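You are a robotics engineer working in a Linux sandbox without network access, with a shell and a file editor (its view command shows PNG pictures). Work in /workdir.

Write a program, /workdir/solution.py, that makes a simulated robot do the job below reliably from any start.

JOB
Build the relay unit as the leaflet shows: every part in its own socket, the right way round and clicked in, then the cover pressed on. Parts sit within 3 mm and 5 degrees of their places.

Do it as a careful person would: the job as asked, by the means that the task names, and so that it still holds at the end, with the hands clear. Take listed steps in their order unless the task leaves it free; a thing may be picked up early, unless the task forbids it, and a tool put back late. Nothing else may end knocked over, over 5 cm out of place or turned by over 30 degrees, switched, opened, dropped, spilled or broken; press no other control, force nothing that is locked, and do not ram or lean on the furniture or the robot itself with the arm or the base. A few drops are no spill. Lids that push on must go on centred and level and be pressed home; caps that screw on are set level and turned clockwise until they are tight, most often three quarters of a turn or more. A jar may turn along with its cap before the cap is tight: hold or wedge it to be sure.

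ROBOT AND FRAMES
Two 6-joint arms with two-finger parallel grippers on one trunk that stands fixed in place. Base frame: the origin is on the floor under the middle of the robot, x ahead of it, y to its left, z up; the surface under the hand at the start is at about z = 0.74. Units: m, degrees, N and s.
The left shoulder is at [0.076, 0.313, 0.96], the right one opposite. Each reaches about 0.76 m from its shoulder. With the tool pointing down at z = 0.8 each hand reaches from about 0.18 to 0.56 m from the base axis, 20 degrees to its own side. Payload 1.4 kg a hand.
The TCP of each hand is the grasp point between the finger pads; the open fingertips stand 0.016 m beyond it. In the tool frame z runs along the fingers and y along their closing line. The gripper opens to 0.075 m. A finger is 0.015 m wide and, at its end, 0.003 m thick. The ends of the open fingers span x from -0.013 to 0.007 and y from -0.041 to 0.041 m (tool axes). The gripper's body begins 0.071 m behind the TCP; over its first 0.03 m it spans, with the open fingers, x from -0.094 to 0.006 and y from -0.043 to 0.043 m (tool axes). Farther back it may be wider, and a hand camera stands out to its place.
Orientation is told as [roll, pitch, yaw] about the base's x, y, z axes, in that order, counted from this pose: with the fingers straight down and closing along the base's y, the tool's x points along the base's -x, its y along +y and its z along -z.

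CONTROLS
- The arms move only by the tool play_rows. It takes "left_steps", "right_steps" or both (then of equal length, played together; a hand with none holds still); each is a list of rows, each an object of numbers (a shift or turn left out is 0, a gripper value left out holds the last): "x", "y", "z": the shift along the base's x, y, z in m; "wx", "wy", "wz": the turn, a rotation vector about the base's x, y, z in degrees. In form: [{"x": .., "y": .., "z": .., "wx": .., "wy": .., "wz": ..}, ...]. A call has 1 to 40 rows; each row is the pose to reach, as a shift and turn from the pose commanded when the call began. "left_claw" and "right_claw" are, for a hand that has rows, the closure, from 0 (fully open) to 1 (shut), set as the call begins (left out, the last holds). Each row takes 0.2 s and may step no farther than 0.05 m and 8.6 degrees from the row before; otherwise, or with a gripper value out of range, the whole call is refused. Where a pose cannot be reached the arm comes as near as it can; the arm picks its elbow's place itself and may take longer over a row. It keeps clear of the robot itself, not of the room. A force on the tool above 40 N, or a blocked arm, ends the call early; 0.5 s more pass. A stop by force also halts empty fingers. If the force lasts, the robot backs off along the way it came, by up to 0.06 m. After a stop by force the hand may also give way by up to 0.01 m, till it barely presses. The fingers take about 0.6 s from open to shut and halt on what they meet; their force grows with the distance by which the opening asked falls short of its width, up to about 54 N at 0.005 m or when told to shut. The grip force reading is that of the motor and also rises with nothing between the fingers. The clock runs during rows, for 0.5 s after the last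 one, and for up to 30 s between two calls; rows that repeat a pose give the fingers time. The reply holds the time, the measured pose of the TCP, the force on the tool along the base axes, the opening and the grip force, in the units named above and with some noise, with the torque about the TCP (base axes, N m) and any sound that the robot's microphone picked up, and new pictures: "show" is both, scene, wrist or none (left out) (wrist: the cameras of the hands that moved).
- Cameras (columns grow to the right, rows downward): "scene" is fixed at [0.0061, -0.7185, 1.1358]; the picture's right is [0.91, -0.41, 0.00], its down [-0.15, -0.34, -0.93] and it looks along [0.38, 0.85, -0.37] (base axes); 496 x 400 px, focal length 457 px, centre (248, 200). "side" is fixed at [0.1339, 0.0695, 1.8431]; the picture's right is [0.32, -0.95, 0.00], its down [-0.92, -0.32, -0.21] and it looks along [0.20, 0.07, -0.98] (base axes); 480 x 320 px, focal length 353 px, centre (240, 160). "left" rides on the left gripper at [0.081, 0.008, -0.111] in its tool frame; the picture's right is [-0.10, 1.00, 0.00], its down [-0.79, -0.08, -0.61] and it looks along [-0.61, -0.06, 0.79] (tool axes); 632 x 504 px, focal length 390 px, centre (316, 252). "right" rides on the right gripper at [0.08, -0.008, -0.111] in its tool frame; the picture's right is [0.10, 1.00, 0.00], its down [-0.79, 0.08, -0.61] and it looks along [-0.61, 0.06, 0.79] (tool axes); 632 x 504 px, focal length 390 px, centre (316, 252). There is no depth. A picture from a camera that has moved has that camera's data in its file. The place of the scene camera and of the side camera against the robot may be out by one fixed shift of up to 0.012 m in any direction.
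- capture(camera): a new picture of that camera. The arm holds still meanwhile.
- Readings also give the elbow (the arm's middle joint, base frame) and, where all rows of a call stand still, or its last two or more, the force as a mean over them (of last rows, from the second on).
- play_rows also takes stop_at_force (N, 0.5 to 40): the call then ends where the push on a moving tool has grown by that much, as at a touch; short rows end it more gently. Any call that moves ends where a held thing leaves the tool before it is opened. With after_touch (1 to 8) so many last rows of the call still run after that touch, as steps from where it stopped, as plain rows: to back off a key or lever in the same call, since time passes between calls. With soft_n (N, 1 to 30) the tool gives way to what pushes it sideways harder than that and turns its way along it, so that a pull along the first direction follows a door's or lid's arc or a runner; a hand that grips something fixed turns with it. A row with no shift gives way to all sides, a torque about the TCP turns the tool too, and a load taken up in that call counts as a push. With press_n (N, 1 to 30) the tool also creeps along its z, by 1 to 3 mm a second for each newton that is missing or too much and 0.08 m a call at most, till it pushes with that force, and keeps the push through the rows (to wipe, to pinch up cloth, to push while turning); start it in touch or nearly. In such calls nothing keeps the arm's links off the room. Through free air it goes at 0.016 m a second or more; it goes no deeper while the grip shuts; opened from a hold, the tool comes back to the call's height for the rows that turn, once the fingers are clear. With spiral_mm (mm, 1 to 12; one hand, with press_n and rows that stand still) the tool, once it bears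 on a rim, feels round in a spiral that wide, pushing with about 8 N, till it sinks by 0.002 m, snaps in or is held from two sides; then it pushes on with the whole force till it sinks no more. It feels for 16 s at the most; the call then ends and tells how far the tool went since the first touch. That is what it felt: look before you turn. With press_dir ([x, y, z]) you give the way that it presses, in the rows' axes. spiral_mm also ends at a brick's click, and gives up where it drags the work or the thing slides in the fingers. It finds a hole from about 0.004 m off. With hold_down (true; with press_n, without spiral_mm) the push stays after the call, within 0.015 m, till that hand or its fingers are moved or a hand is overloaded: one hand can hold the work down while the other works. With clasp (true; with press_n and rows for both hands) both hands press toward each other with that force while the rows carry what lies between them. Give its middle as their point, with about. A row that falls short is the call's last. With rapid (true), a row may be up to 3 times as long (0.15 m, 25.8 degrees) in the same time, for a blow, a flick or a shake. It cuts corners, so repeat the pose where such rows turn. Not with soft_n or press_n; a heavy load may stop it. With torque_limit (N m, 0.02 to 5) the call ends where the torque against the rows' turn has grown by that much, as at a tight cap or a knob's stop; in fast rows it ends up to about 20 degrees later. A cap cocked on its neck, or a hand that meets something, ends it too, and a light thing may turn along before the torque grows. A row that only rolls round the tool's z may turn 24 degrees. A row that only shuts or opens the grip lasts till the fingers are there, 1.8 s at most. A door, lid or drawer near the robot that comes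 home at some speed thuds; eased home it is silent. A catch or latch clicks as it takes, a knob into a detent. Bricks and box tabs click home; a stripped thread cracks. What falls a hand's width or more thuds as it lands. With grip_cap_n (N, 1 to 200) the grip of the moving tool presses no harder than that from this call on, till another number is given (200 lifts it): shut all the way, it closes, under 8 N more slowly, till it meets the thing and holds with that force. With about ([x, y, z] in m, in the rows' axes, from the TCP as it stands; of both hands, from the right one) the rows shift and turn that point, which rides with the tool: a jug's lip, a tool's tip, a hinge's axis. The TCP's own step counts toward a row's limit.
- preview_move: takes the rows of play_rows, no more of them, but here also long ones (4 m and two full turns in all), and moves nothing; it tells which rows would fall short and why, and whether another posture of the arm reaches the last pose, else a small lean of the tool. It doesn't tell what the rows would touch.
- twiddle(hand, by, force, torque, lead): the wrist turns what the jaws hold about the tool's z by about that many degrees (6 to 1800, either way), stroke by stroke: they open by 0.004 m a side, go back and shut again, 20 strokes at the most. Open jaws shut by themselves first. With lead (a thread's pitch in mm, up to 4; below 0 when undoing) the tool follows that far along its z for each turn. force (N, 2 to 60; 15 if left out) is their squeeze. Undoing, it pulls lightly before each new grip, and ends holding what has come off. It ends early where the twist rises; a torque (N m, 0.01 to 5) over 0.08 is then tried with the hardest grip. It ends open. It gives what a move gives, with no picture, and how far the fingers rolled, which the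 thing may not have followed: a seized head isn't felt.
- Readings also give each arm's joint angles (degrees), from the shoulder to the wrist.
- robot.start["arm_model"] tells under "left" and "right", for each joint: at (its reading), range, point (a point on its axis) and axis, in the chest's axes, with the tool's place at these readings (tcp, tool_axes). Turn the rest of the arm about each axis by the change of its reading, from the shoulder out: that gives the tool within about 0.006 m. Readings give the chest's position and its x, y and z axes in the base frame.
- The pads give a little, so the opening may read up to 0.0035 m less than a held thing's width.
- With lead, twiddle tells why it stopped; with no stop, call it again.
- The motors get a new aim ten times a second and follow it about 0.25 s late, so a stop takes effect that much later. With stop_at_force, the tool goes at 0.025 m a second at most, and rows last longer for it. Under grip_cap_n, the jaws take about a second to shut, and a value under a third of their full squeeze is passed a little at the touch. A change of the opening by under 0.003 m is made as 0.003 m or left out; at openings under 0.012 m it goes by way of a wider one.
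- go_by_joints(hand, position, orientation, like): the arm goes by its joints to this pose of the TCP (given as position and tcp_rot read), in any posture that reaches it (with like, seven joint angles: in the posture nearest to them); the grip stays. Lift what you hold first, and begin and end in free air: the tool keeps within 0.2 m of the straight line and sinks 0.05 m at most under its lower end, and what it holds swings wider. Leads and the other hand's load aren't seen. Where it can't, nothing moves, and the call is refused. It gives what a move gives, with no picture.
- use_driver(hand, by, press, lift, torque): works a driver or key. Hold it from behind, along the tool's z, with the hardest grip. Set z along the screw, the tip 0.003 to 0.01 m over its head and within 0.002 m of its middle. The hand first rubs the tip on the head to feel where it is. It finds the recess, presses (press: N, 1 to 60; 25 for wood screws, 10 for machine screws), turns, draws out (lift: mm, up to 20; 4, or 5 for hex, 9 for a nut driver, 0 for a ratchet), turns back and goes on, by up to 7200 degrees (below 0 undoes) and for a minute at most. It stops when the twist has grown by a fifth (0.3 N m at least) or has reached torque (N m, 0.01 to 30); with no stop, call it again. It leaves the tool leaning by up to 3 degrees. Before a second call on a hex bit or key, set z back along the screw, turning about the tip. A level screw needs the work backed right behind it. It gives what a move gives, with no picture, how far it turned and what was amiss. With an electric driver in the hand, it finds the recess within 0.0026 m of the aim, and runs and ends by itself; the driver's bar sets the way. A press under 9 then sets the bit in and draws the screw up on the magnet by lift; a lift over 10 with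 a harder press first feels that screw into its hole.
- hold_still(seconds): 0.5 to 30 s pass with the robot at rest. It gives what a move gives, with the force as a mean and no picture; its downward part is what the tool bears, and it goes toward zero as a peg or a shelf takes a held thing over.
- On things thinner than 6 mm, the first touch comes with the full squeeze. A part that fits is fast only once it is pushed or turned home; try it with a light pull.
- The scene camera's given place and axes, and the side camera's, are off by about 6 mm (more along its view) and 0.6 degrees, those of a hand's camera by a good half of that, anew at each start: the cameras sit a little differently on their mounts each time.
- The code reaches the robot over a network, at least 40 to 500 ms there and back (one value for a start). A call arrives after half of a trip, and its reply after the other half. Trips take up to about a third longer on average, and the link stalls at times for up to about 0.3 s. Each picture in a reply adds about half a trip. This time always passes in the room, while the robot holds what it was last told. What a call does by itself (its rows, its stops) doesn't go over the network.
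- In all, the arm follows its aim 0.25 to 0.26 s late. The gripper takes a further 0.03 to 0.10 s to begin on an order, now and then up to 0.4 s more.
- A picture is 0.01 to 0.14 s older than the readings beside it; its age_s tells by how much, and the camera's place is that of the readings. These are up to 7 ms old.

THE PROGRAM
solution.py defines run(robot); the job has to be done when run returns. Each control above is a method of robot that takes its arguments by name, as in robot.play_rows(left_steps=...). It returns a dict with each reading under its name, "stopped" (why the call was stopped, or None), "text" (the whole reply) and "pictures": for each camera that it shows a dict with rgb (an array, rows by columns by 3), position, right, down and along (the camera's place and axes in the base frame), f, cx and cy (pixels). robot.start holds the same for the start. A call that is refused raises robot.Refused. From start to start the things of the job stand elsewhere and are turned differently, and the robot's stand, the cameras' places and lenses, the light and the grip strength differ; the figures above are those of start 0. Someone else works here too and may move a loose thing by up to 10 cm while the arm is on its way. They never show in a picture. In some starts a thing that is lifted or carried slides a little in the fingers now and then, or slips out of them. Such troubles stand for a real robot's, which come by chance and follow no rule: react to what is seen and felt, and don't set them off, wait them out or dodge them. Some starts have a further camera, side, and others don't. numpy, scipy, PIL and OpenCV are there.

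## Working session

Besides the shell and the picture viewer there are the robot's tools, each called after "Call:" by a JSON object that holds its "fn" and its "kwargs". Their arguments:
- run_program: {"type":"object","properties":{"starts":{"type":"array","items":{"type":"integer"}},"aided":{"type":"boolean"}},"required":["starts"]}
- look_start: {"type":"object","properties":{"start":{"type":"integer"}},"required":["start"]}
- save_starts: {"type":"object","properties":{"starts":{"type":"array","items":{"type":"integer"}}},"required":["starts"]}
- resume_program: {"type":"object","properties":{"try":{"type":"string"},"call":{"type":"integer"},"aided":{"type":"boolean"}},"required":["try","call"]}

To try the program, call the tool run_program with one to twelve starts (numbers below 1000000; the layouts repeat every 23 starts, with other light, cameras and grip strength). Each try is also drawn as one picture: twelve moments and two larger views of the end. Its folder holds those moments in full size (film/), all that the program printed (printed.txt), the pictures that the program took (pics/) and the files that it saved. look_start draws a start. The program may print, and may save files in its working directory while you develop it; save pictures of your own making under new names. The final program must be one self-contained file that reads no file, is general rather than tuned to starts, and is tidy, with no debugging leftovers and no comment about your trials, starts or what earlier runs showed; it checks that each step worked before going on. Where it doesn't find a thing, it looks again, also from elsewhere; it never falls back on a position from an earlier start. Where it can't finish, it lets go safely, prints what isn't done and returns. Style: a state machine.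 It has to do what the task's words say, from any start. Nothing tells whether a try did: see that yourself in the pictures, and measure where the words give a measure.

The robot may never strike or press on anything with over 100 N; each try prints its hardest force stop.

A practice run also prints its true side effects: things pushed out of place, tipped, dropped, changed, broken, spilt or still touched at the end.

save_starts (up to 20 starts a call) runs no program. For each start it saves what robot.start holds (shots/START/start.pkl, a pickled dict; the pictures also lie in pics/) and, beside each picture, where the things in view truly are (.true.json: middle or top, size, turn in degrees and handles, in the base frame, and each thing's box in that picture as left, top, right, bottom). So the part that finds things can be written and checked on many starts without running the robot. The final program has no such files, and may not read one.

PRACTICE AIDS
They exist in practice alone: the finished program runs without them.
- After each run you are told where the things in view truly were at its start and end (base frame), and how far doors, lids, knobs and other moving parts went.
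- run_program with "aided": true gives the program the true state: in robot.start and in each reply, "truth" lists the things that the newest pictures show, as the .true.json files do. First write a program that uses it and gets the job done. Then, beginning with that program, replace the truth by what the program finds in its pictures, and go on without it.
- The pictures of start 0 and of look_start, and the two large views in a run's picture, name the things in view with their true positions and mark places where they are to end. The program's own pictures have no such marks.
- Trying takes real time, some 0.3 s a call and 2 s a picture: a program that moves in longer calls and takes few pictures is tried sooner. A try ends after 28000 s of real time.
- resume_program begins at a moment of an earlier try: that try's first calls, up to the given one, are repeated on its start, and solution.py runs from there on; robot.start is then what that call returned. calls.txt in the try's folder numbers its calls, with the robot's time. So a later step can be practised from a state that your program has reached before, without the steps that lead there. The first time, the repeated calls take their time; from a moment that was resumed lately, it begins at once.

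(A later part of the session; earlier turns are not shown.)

```bash
cd /workdir; wc -l src/*.py; ls dev; cat src/k_rig.py
```

```text
   114 src/a_base.py
   151 src/b_shape.py
   238 src/c_models.py
   267 src/d_fit.py
   151 src/e_arm.py
   132 src/f_bench.py
   178 src/g_parts.py
   274 src/h_scene.py
   188 src/i_reach.py
   262 src/j_plan.py
   143 src/k_rig.py
   407 src/l_job.py
  2505 total
__pycache__
a.txt
b.txt
cal6_0.pkl
cal6_1.pkl
cal6_10.pkl
cal6_11.pkl
cal6_2.pkl
cal6_3.pkl
cal6_4.pkl
cal6_5.pkl
cal6_6.pkl
cal6_7.pkl
cal6_8.pkl
cal6_9.pkl
cal7_1.pkl
cal7_4.pkl
cal7_8.pkl
ck.py
crops.py
cv0.py
cv1.py
devrun.py
dl.py
f.txt
finger.npy
g.pkl
id_block.pkl
k0.py
kin.py
lg.py
mfit.py
off.py
ortho.py
par_block.json
par_board.json
par_fing.json
par_fuse.json
par_lf.json
par_lt.json
par_nest.json
par_radio.json
par_relay.json
par_rs.json
par_rt.json
parts.py
pb.pkl
pf.pkl
pm.py
pn.pkl
pp.pkl
pv.py
q.txt
r.txt
s.txt
sc_0.pkl
sc_1.pkl
sc_10.pkl
sc_11.pkl
sc_2.pkl
sc_3.pkl
sc_4.pkl
sc_5.pkl
sc_6.pkl
sc_7.pkl
sc_8.pkl
sc_9.pkl
scp_0.pkl
scp_1.pkl
scp_10.pkl
scp_11.pkl
scp_2.pkl
scp_3.pkl
scp_4.pkl
scp_5.pkl
scp_6.pkl
scp_7.pkl
scp_8.pkl
scp_9.pkl
stiff.pkl
t1.py
t10.py
t11.py
t12.py
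t13.py
t14.py
t17.py
t18.py
t19.py
t2.py
t20.py
t21.py
t22.py
t23.py
t24.py
t25.py
t26.py
t27.py
t28.py
t29.py
t3.py
t30.py
t31.py
t32.py
t33.py
t34.py
t35.py
t36.py
t37.py
t4.py
t5.py
t6.py
t7.py
t8.py
t9.py
tr.py
trays.py
from j_plan import *

# ----------------------------------------------------------------------------- the robot's controls

STRAY_THINGS = box(3000, 3000, TABLE - 200, TABLE + 32)


class Trouble(Exception):
    """A move or a check did not go as it should."""


def camera_pose(picture):
    along = unit(picture["along"])
    right = unit(np.cross(picture["down"], along))
    return frame(np.c_[right, np.cross(along, right), along], 1000 * np.array(picture["position"]))


class Rig:
    """Moves the arms to true poses and takes pictures."""

    def __init__(self, robot, scene):
        self.robot, self.scene = robot, scene
        self.arms = {name: Arm(name, scene.calibration) for name in SIDE}
        self.clicks = 0
        self.note(robot.start)
        for arm in self.arms.values():
            arm.aim = arm.reading
            self.find_mount(arm, robot.start["pictures"][arm.name])

    def other(self, arm):
        return self.arms[OTHER[arm.name]]

    def note(self, reply):
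        for name, arm in self.arms.items():
            roll, pitch, yaw = reply[name + "_tcp_rot"]
            turned = spin(2, yaw) @ spin(1, pitch) @ spin(0, roll) @ spin(1, 180)
            arm.reading = shift(*1000 * np.array(reply[name + "_position"])) @ turned
            arm.opening = 1000 * reply[name + "_opening"]
            arm.force = np.array(reply[name + "_contact_force"])
            if arm.held:
                arm.held.pose = arm.tool @ inverse(arm.grasp.pose)

    @staticmethod
    def find_mount(arm, picture):
        """Find where the camera truly sits, from its view of the open fingers."""
        arm.nominal_mount = nominal = inverse(camera_pose(picture)) @ arm.reading
        view = View(picture, np.eye(4))
        view.blockers = [(PALM, nominal)]
        fits = [fit_pose(fingers_shape(OPEN), nominal @ shift(x, y), [view], (14, 7, 3, 2), nominal, stiffness(3, 0.3), blind=0)
                for x, y in itertools.product((-3, 0, 3), repeat=2)]
        arm.mount = max(fits, key=lambda fit: fit.quality).pose

    def look(self, arm):
        picture = self.robot.capture(camera=arm.name)["pictures"][arm.name]
        arm.reading = camera_pose(picture) @ arm.nominal_mount
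        view = View(picture, None)
        view.hand, view.mount, view.joints = arm.name, arm.mount, joints_for(arm.name, arm.reading)
        view.blockers = [(fingers_shape(round(2 * arm.opening) / 2), arm.mount), (PALM, arm.mount)]
        self.scene.place_views([view])
        view.number = self.robot.n  # dev
        if balance(view):
            arm.gain = view.gain
        view.gain = arm.gain
        return view

    def play(self, arm, aims, **options):
        """Play one row for each pose, given as a reading."""
        rows = []
        for aim in aims:
            step = np.r_[(aim[:3, 3] - arm.aim[:3, 3]) / 1000, np.degrees(turn_of(aim[:3, :3] @ arm.aim[:3, :3].T))]
            rows.append(dict(zip(("x", "y", "z", "wx", "wy", "wz"), step.tolist())))
        try:
            reply = self.robot.play_rows(**{arm.name + "_steps": rows}, **options)
        except self.robot.Refused as refusal:
            raise Trouble(f"a move was refused: {refusal}") from refusal
        self.note(reply)
        self.clicks += any(sound in reply["text"] for sound in ("snap", "click"))
        arm.aim = arm.reading if reply["stopped"] else aims[-1]
        return reply

    def follow(self, arm, poses, free=True):
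        """Move through true poses. If it ends in free air, what it falls short by is made up for in the next move."""
        aims = [self.scene.calibration.reading_for(arm.name, pose) for pose in poses]
        aims.append(aims[-1])
        for first in range(0, len(aims), 24):
            stopped = self.play(arm, aims[first:first + 24])["stopped"]
            if stopped:
                raise Trouble(f"the {arm.name} arm was stopped: {stopped}")
        if free:
            arm.aim = blend(arm.aim, arm.reading, 0.6)

    def line(self, arm, goal, mm=12.0, free=True):
        """Move straight to a pose, by so many mm a row."""
        start = arm.tool
        distance, degrees = apart(start, goal)
        count = math.ceil(max(distance / mm, degrees / 4, 1))
        self.follow(arm, [blend(start, goal, (i + 1) / count) for i in range(count)], free)

    def lean(self, arm, point, newtons):
        """Push down at a point where the hand bears on something: the joints are springs, so aim beyond it."""
        joints = joints_for(arm.name, arm.reading)
        levers = (step_map(shift(*carry(inverse(arm.tool), point))) @ jacobian(links(arm.name, joints)))[:3] / 1000
        goal = joints + np.degrees(np.degrees(-newtons * arm.tool[2, :3] @ levers) / JOINT_STIFFNESS)
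        start = joints_for(arm.name, arm.aim)
        distance, degrees = apart(arm.aim, links(arm.name, goal)[-1])
        count = math.ceil(max(distance / 12, degrees / 2.5, 2))
        shares = np.minimum(1, np.arange(1, count + 3) / count)[:, None]
        return self.play(arm, list(links(arm.name, start + shares * (goal - start))[-1]))["stopped"]

    def set_opening(self, arm, opening):
        arm.shut = opening == 0
        self.play(arm, [arm.aim], **{arm.name + "_claw": float(1 - opening / OPEN)})

    def solids(self, arm):
        return FURNITURE + self.scene.solids([arm.held])

    def travel(self, arm, goal):
        """Go to a pose through free air; the other arm makes way if it has nothing in hand."""
        other, solids = self.other(arm), self.solids(arm) + [STRAY_THINGS]
        if not other.held and apart(other.tool, other.home)[0] > 30 and not np.allclose(goal, arm.home):
            self.travel(other, other.home)
        start = arm.tool
        raised = [shift(z=height) @ pose for height in (40, 90) for pose in (start, goal)]
        middle = shift(270, SIDE[arm.name] * 180, TABLE + 200) @ spin(2, SIDE[arm.name] * -30) @ spin(1, 180)
        detours = ([], raised[:2], raised[2:], [middle], [arm.home], [raised[0], arm.home, raised[1]])
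        for wanted, stops in itertools.product((22, 10), detours):
            poses = [start, *stops, goal]
            legs = list(itertools.takewhile(bool, (arm.way(a, b, solids, other, wanted) for a, b in zip(poses, poses[1:]))))
            if len(legs) > len(stops):
                return self.follow(arm, sum(legs, []))
        raise Trouble(f"the {arm.name} arm found no free way")

    def view_of(self, point, distance, earlier=()):
        """Look at a point with the free hand that sees it best."""
        options = []
        for arm in self.arms.values():
            if not arm.held:
                poses, costs = arm.viewpoints(point, distance, self.solids(arm), earlier)
                options += [(costs[i], arm.name, poses[i]) for i in np.argsort(costs)[:3] if np.isfinite(costs[i])]
        for _, name, pose in sorted(options, key=lambda option: option[0]):
            self.travel(self.arms[name], pose)
            return self.look(self.arms[name])
        raise Trouble("no hand can see the spot")
```

```bash
cd /workdir; cat src/l_job.py
```

```text
from k_rig import *

# ----------------------------------------------------------------------------- the job

BOARD_SEAT, COVER_SEAT = shift(z=23.8), shift(z=22.0)
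# Direction from the shoulder, reach, height over the bench and outward lean of the hand for each survey picture.
SURVEY = [(25, 260, 220, 0), (-5, 260, 220, 0), (-45, 260, 220, 0), (-30, 420, 190, 8), (-5, 420, 190, 8),
          (15, 420, 190, 8), (10, 260, 220, 0)]


class Step:
    """One line of the leaflet: a kind of thing and its seat, in the frame of the nest or of the board."""

    def __init__(self, kind, place):
        self.kind, self.place = kind, place
        self.thing, self.tries, self.given_up = None, 0, False


def leaflet_steps():
    return ([Step(BOARD, BOARD_SEAT)]
            + [Step(RELAYS[colour], shift(x, 0, 1.7)) for colour, x in zip(RELAY_COLOURS, COLUMNS)]
            + [Step(FUSES[colour], shift(x, 39)) for colour, x in zip(FUSE_COLOURS, COLUMNS)]
            + [Step(BLOCK, shift(x, -42.05)) for x in COLUMNS]
            + [Step(SINK, shift(0, -41)), Step(RADIO, shift(0, 39)), Step(COVER, COVER_SEAT)])


def squared(kind, grip, pose):
    """The tool's pose in a thing's frame, turned and shifted so that the pads lie on the faces of a grip."""
    axis, solid = kind.grips[grip]
    touch = carry(pose, (0, 0, 10))
    closing = np.eye(3)[axis] * np.sign(pose[axis, 1])
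    centred = np.where(np.arange(3) == axis, (solid.low + solid.high) / 2, touch)
    fingers = unit(pose[:3, 2] - closing * (pose[:3, 2] @ closing))
    return frame(np.c_[np.cross(closing, fingers), closing, fingers], centred - 10 * fingers)


def single_grasp(kind, grip, pose):
    return Grasps(kind, pose[None], np.array([grip]))[0]


class Job:
    """A state machine: each state is a method that returns the next one."""

    def __init__(self, robot):
        self.scene = Scene()
        self.rig = Rig(robot, self.scene)
        self.arms = self.rig.arms
        self.steps = leaflet_steps()
        self.step = self.thing = self.plan = None
        self.last_seen = {}

    # ---- helpers

    @property
    def base(self):
        """The thing that takes the present step's part."""
        return self.steps[0].thing if self.step.kind.small else self.scene.fixtures["nest"]

    @property
    def seat(self):
        return self.base.pose @ self.step.place

    def misfit(self, thing):
        """How far a thing's foot is beside its seat at the worst corner, and how high over it."""
        corners = np.array([(x, y, 0) for x in (-1, 1) for y in (-1, 1)]) * (thing.kind.shape.high - thing.kind.shape.low) / 2
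        misses = [carry(inverse(self.seat @ twin) @ thing.pose, corners) - corners for twin in thing.kind.twins]
        return min((np.abs(miss[:, :2]).max(), miss[:, 2].mean()) for miss in misses)

    def candidates(self):
        return [thing for thing in self.scene.things if thing.kind is self.step.kind and not thing.seated]

    def planner(self, thing):
        return Planner(self.scene, self.arms, thing, self.seat)

    def close_in(self, arm, goal, locate, stages):
        """Approach a pose by stages of (offset, tolerance); locate finds the pose anew in each picture."""
        for offset, tolerance in stages:
            for _ in range(5):
                self.rig.line(arm, moved(goal, offset))
                goal = locate(self.rig.look(arm))
                miss = carry(goal, TIP) + offset - carry(arm.tool, TIP)
                aside = np.linalg.norm(np.cross(miss, unit(offset)))
                say("close in", round(np.linalg.norm(offset)), miss, apart(goal, arm.tool)[1])  # dev
                if aside < tolerance and apart(goal, arm.tool)[1] < 1.5 * tolerance and np.linalg.norm(miss) < 4 * tolerance:
                    break
        return goal

    def take(self, arm, grasp):
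        """Shut the fingers on the present thing, which lies between them."""
        pose = inverse(self.thing.pose) @ arm.tool
        self.rig.set_opening(arm, 0)
        say("gripped", arm.opening, "of", grasp.width, "off", step_to(grasp.pose, pose) / STEP_UNITS)  # dev
        if not max(grasp.width - 4.5, 0.6) < arm.opening < grasp.width + 3:
            raise Trouble("the fingers did not close on the part as they should")
        arm.held, arm.grasp = self.thing, single_grasp(grasp.kind, grasp.grip, squared(grasp.kind, grasp.grip, pose))
        self.thing.in_hand = True

    def let_go(self, arm, by):
        self.rig.set_opening(arm, arm.grasp.opened(by))
        arm.held.in_hand, arm.held = self.rig.other(arm).held is arm.held, None

    def fit_held(self, arm, view, mm, degrees, share=1.0):
        """Find the held thing between the fingers; unless it has slid, its distance counts only by a share."""
        kind, grip = arm.held.kind, arm.grasp.grip
        if arm.opening < max(arm.grasp.width - 4.5, 0.6):
            raise Trouble("the part has left the fingers")
        square = squared(kind, grip, arm.grasp.pose)
        to_touch = step_map(square @ shift(z=10))
        trust = to_touch.T @ stiffness((mm, 0.25, mm), (1.0, degrees, 1.0)) @ to_touch
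        prior, best = view.tool @ inverse(square), None
        for x, z, angle in [(0, 0, 0)] + list(itertools.product((0, -4, 4), (0, -4, 4), (0, -12, 12))):
            start = view.tool @ shift(x, 0, z + 10) @ spin(1, angle) @ shift(z=-10) @ inverse(arm.grasp.pose)
            fit = fit_pose(kind.shape, start, [view], (8, 4, 2), prior, trust if best is None else trust / 4)
            if best is None or fit.quality > best.quality + 0.03:
                best = fit
            if best.quality > 0.72:
                break
        trace("held", view, kind.shape, best.pose, best.quality)  # dev
        say("held", best.quality, step_to(arm.grasp.pose, inverse(best.pose) @ view.tool) / STEP_UNITS)  # dev
        if best.quality < 0.55:
            raise Trouble("the held part could not be made out")
        ray = unit(best.pose[:3, 3] - view.pose[:3, 3])
        change = best.pose[:3, 3] - (view.tool @ inverse(arm.grasp.pose))[:3, 3]
        if kind.small and np.linalg.norm(np.cross(change, ray)) < 1.0:
            best.pose = moved(best.pose, (share - 1) * (change @ ray) * ray)
        self.held_at(arm, view, best.pose)

    @staticmethod
    def held_at(arm, view, pose):
        arm.grasp, arm.held.pose = single_grasp(arm.held.kind, arm.grasp.grip, inverse(pose) @ view.tool), pose

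    def fit_thing(self, thing, view, mm, degrees, good=0.7):
        """Find a thing that stands still near its known pose."""
        trust = np.linalg.inv(about_middle(thing.kind, thing.pose, mm, degrees))
        others = [(other.kind.shape, other.pose) for other in self.scene.everything([thing])
                  if other.kind is not LEAFLET and np.linalg.norm(other.middle - thing.middle) < thing.kind.radius + 30]
        best = None
        for reaches in ((6, 3, 2), (18, 9, 4, 2)):
            fit = fit_pose(thing.kind.shape, thing.pose, [view], reaches, thing.pose, trust, others, blind=len(reaches) - 2)
            best = fit if best is None or fit.quality > best.quality else best
            if best.quality > good:
                break
        trace("thing", view, thing.kind.shape, best.pose, best.quality)  # dev
        say("thing", thing.kind.name, best.quality, step_to(thing.pose, best.pose) / STEP_UNITS)  # dev
        if best.quality < good - 0.15:
            raise Trouble(f"the {thing.kind.name} is not where it was")
        thing.pose = best.pose

    # ---- states

    def survey(self):
        views = []
        for arm in (self.arms["right"], self.arms["left"]):
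            self.rig.set_opening(arm, 0)
            for azimuth, reach, height, tilt in SURVEY:
                foot = shift(*shoulder(arm.name)[:2], TABLE + height) @ spin(2, azimuth * SIDE[arm.name])
                self.rig.travel(arm, foot @ shift(reach) @ spin(1, 180 - tilt))
                views.append(self.rig.look(arm))
        if not all(self.scene.find_nest(views, name) for name in SIDE):
            raise Trouble("the nest was not found")
        self.scene.find_fixtures(views)
        self.scene.find_board(views)
        self.scene.find_cover(views)
        for radius, view in itertools.product((250, 450), sorted(views, key=lambda view: view.pose[2, 3])):
            self.scene.find_parts(view, view.pose[:3, 3], radius, False)
        return self.choose

    def choose(self):
        self.step = next((step for step in self.steps if not step.thing and not step.given_up), None)
        if self.step is None or self.steps[0].given_up:
            return self.finish
        things = self.candidates()
        if not things:
            return self.search

        def effort(thing):
            self.scene.rest(thing)
            planner = self.planner(thing)
            return planner.plan(planner.picks(thing.pose)).cost

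        self.thing = min(things, key=effort) if len(things) > 1 else things[0]
        return self.inspect

    def inspect(self):
        """Look at the chosen thing from near by, until it is clear how it lies."""
        thing, scene = self.thing, self.scene
        self.last_seen[thing.kind] = thing.middle
        view = self.rig.view_of(thing.middle, 170 if thing.kind.small else 280)
        scene.things.remove(thing)
        if not thing.kind.small:
            self.fit_thing(thing, view, 4, 3)
            scene.things.append(thing)
            return self.pick
        scene.find_parts(view, thing.middle, 25, True)
        found = [part for part in scene.things if np.linalg.norm(part.middle - thing.middle) < 25 and part.kind is thing.kind]
        scene.refresh(view)
        if not found:
            return self.choose
        self.thing = part = min(found, key=lambda part: np.linalg.norm(part.middle - thing.middle))
        eyes = [view.pose[:3, 3]]
        trace("first", view, part.kind.shape, part.pose, part.lead, part.guesses[0].quality)  # dev
        say("first", part.lead, part.guesses[0].quality, part.pose[2, :3])  # dev
        while len(eyes) < 4 and (part.lead < 200 or part.guesses[0].quality < 0.8):
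            view = self.rig.view_of(part.middle, 170, eyes)
            eyes.append(view.pose[:3, 3])
            scene.review(part, view)
            trace("review", view, part.kind.shape, part.pose, part.lead, part.guesses[0].quality)  # dev
            say("review", part.lead, part.guesses[0].quality, part.pose[2, :3])  # dev
        return self.pick if part.plausible and part.kind is thing.kind else self.choose

    def pick(self):
        thing, rig = self.thing, self.rig
        self.scene.rest(thing)
        planner = self.planner(thing)
        plan = planner.plan(planner.picks(thing.pose))
        if not plan.arm:
            self.step.given_up = True  # dev
            raise Trouble(f"no way to take the {thing.kind.name}")
        arm, grasp = plan.arm, plan.grasp
        goal = thing.pose @ grasp.pose
        back = way_out(goal)
        say("plan", arm.name, plan.state, plan.cost, "tilt", 180 - slant(goal), "grasp", grasp.cost, grasp.width)  # dev

        def locate(view):
            self.fit_thing(thing, view, (2, 2, 1), (1.5, 1.5, 3))
            self.scene.rest(thing)
            return thing.pose @ grasp.pose

        rig.set_opening(arm, planner.pick_costs(arm, thing.pose, grasp[None])[1][0])
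        rig.travel(arm, moved(goal, 40 * back))
        goal = self.close_in(arm, locate(rig.look(arm)), locate, [((14 if thing.kind.small else 28) * back, 1.0)])
        low = gripper_points(goal[None], arm.opening)[0, :, 2].min() - carry(thing.pose, thing.kind.skin)[:, 2].min()
        touch_down = 2.5 * (low < 1.5)
        for _ in range(3):
            rig.line(arm, shift(z=-touch_down) @ goal, 5, not touch_down)
            say("down", carry(arm.tool, TIP) - carry(goal, TIP), touch_down)  # dev
            if np.linalg.norm(carry(arm.tool, TIP) - carry(goal, TIP)) < 1.5:
                break
        self.take(arm, grasp)
        rig.line(arm, moved(arm.tool, 35 * back), 7)
        return self.hold

    def hold(self):
        """See how the thing sits in the fingers, and decide what to do with it."""
        arm = next(arm for arm in self.arms.values() if arm.held)
        self.fit_held(arm, self.rig.look(arm), 2.0, 6.0)
        self.plan = self.planner(self.thing).plan([(arm, arm.grasp[None], np.zeros(1))])
        say("plan", arm.name, self.plan.state, self.plan.cost)  # dev
        if not self.plan.arm:
            raise Trouble(f"no way on with the {self.thing.kind.name}")
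        return {"insert": self.insert, "hand over": self.hand_over, "set down": self.set_down}[self.plan.state]

    def hand_over(self):
        thing, rig, plan = self.thing, self.rig, self.plan
        giver, taker = plan.arm, rig.other(plan.arm)
        rig.travel(giver, plan.pose @ giver.grasp.pose)
        self.fit_held(giver, rig.look(giver), 1.0, 3.0)
        both = Shape().add(thing.kind.shape).add(fingers_shape(round(2 * giver.opening) / 2), giver.grasp.pose).done()
        seen = Thing(Kind(thing.kind.name, both, thing.kind.solids), thing.pose)

        def locate(view):
            trust = np.linalg.inv(about_middle(thing.kind, seen.pose, 2.0, 0.7))
            fit = fit_pose(both, seen.pose, [view], (12, 6, 3, 2), seen.pose, trust)
            trace("meet", view, both, fit.pose, fit.quality)  # dev
            say("meet", fit.quality, step_to(seen.pose, fit.pose) / STEP_UNITS)  # dev
            if fit.quality < 0.55:
                raise Trouble("the offered part could not be made out")
            seen.pose = fit.pose
            return seen.pose @ plan.taker.pose

        goal = thing.pose @ plan.taker.pose
        back = -goal[:3, 2]
        rig.set_opening(taker, plan.taker.opened(9))
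        rig.travel(taker, moved(goal, 60 * back))
        goal = self.close_in(taker, locate(rig.look(taker)), locate, [(28 * back, 1.5), (14 * back, 0.8), (0.01 * back, 0.8)])
        thing.pose = seen.pose
        self.take(taker, plan.taker)
        self.let_go(giver, 8)
        rig.line(giver, giver.tool @ shift(z=-50), 8)
        rig.travel(giver, giver.home)
        return self.hold

    def set_down(self):
        thing, rig, plan, arm = self.thing, self.rig, self.plan, self.plan.arm
        back = way_out(plan.pose @ arm.grasp.pose)
        rig.travel(arm, moved(plan.pose @ arm.grasp.pose, 30 * UP))
        self.fit_held(arm, rig.look(arm), 1.0, 3.0)
        rig.line(arm, moved(plan.pose @ arm.grasp.pose, -2.5 * UP), 5, False)
        self.let_go(arm, 14)
        rig.line(arm, moved(arm.tool, 35 * back), 7)
        return self.inspect

    def insert(self):
        """Lower the held thing onto its seat, until it stands in the middle of it."""
        thing, rig, arm, kind = self.thing, self.rig, self.plan.arm, self.thing.kind
        share = 0.35

        def locate(view):
            self.fit_held(arm, view, 0.7, 2.0, share)
            self.fit_thing(self.base, view, 2.0, 0.5)
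            return self.seat @ twin @ arm.grasp.pose

        twin = inverse(self.seat) @ self.plan.pose
        rig.travel(arm, moved(self.seat @ twin @ arm.grasp.pose, (kind.depth + 30) * UP))
        goal = locate(rig.look(arm))
        for attempt in range(6):
            goal = self.close_in(arm, goal, locate, [((kind.depth + 3.5) * UP, 0.5)])
            rig.line(arm, moved(goal, (kind.depth - 2) * UP), 3, False)
            rig.lean(arm, thing.pose[:3, 3], 4)
            view = rig.look(arm)
            locate(view)
            sunk = kind.depth - self.misfit(thing)[1]
            say("lowered", step_to(self.seat @ twin, thing.pose) / STEP_UNITS, arm.force, rig.clicks)  # dev
            if sunk > 4:
                return self.push
            if kind.small and sunk > -4:
                ray = unit(thing.pose[:3, 3] - view.pose[:3, 3])
                self.held_at(arm, view, moved(thing.pose, sunk / ray[2] * ray))
                share = 0.0
            say("touched", step_to(self.seat @ twin, thing.pose) / STEP_UNITS, self.misfit(thing)[0])  # dev
            if self.misfit(thing)[0] < 0.7 + 0.1 * attempt:
                return self.push
            goal = self.seat @ twin @ arm.grasp.pose
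            rig.lean(arm, thing.pose[:3, 3], 0)
        raise Trouble(f"the {kind.name} did not find its seat")

    def push(self):
        thing, rig, arm = self.thing, self.rig, self.plan.arm
        clicks = rig.clicks
        for newtons in (10, 16, 22, 28, 34) if thing.kind is not BOARD else (10,):
            rig.lean(arm, thing.pose[:3, 3], newtons)
            say("leant", newtons, self.misfit(thing)[1], arm.force, rig.clicks, rig.robot.extra())  # dev
            if rig.clicks > clicks:
                break
        rig.lean(arm, thing.pose[:3, 3], 0)
        view = rig.look(arm)
        self.fit_held(arm, view, 1.5, 4.0, 0.0)
        self.fit_thing(self.base, view, 2.0, 0.5)
        say("pushed", step_to(self.seat, thing.pose) / STEP_UNITS)  # dev
        if rig.clicks == clicks and self.misfit(thing)[1] > 3:
            raise Trouble(f"the {thing.kind.name} did not go in")
        self.let_go(arm, 6)
        rig.line(arm, moved(arm.tool, 35 * UP), 7)
        view = rig.look(arm)
        self.fit_thing(self.base, view, 2.0, 0.5)
        self.fit_thing(thing, view, 2.0, 2.0)
        say("seated", step_to(self.seat, thing.pose) / STEP_UNITS)  # dev
        thing.seated, self.step.thing = True, thing
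        return self.choose

    def search(self):
        """Look for the present step's thing, first where it was last."""
        kind, scene = self.step.kind, self.scene
        spots = [np.array((x, y, TABLE)) for x in range(270, 700, 140) for y in range(-480, 601, 180) if scene.on_mat((x, y)) > 0]
        last = self.last_seen.get(kind, scene.fixtures["nest"].middle) * (1, 1, 0) + TABLE * UP
        views = []
        for spot in [last, last] + sorted(spots, key=lambda spot: np.linalg.norm(spot - last)):
            views.append(self.rig.view_of(spot, 250 if kind.small else 330, [view.pose[:3, 3] for view in views[-1:]]))
            scene.refresh(views[-1])
            if not kind.small:
                (scene.find_board if kind is BOARD else scene.find_cover)(views[-3:])
            if self.candidates():
                return self.choose
        raise Trouble(f"no {kind.name} is in sight")

    def recover(self):
        """Get the hands clear after a trouble, and go on from what they hold."""
        rig = self.rig
        self.step.tries += 1
        for arm in self.arms.values():
            if arm.held and arm.opening < 0.6:
                self.last_seen[arm.held.kind] = arm.held.middle
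                self.scene.things.remove(arm.held)
                arm.held = None
            if not arm.held and arm.shut and arm.opening > 0.6:
                rig.set_opening(arm, min(OPEN, arm.opening + 10))
            if arm.tool[2, 3] < TABLE + 90:
                rig.lean(arm, arm.tool[:3, 3], 0)
                rig.line(arm, moved(arm.tool, 35 * UP), 7)
        holder = next((arm for arm in self.arms.values() if arm.held), None)
        if holder and self.step.tries % 3:
            return self.hold
        if holder:
            return self.put_aside
        if self.step.tries > 5:
            self.step.given_up = True
        return self.choose

    def put_aside(self):
        """Lay the held thing down on a free spot, however it sits in the fingers."""
        rig, thing = self.rig, self.thing
        arm = next(arm for arm in self.arms.values() if arm.held)
        spot = min(self.planner(thing).free_spots(), key=lambda spot: np.linalg.norm(spot - shoulder(arm.name)))
        x, y, _ = spot - shoulder(arm.name)
        goal = shift(*spot) @ spin(2, math.degrees(math.atan2(y, x))) @ spin(1, 180) @ shift(*-TIP)
        rig.travel(arm, moved(goal, 55 * UP))
        rig.line(arm, moved(goal, -6 * UP), 5, False)
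        self.let_go(arm, 20)
        rig.line(arm, moved(arm.tool, 45 * UP), 7)
        self.last_seen[thing.kind] = spot
        self.scene.things.remove(thing)
        return self.choose

    def finish(self):
        for arm in self.arms.values():
            self.rig.travel(arm, arm.home)
        print("Not done:", ", ".join(step.kind.name for step in self.steps if not step.thing) or "nothing")
```

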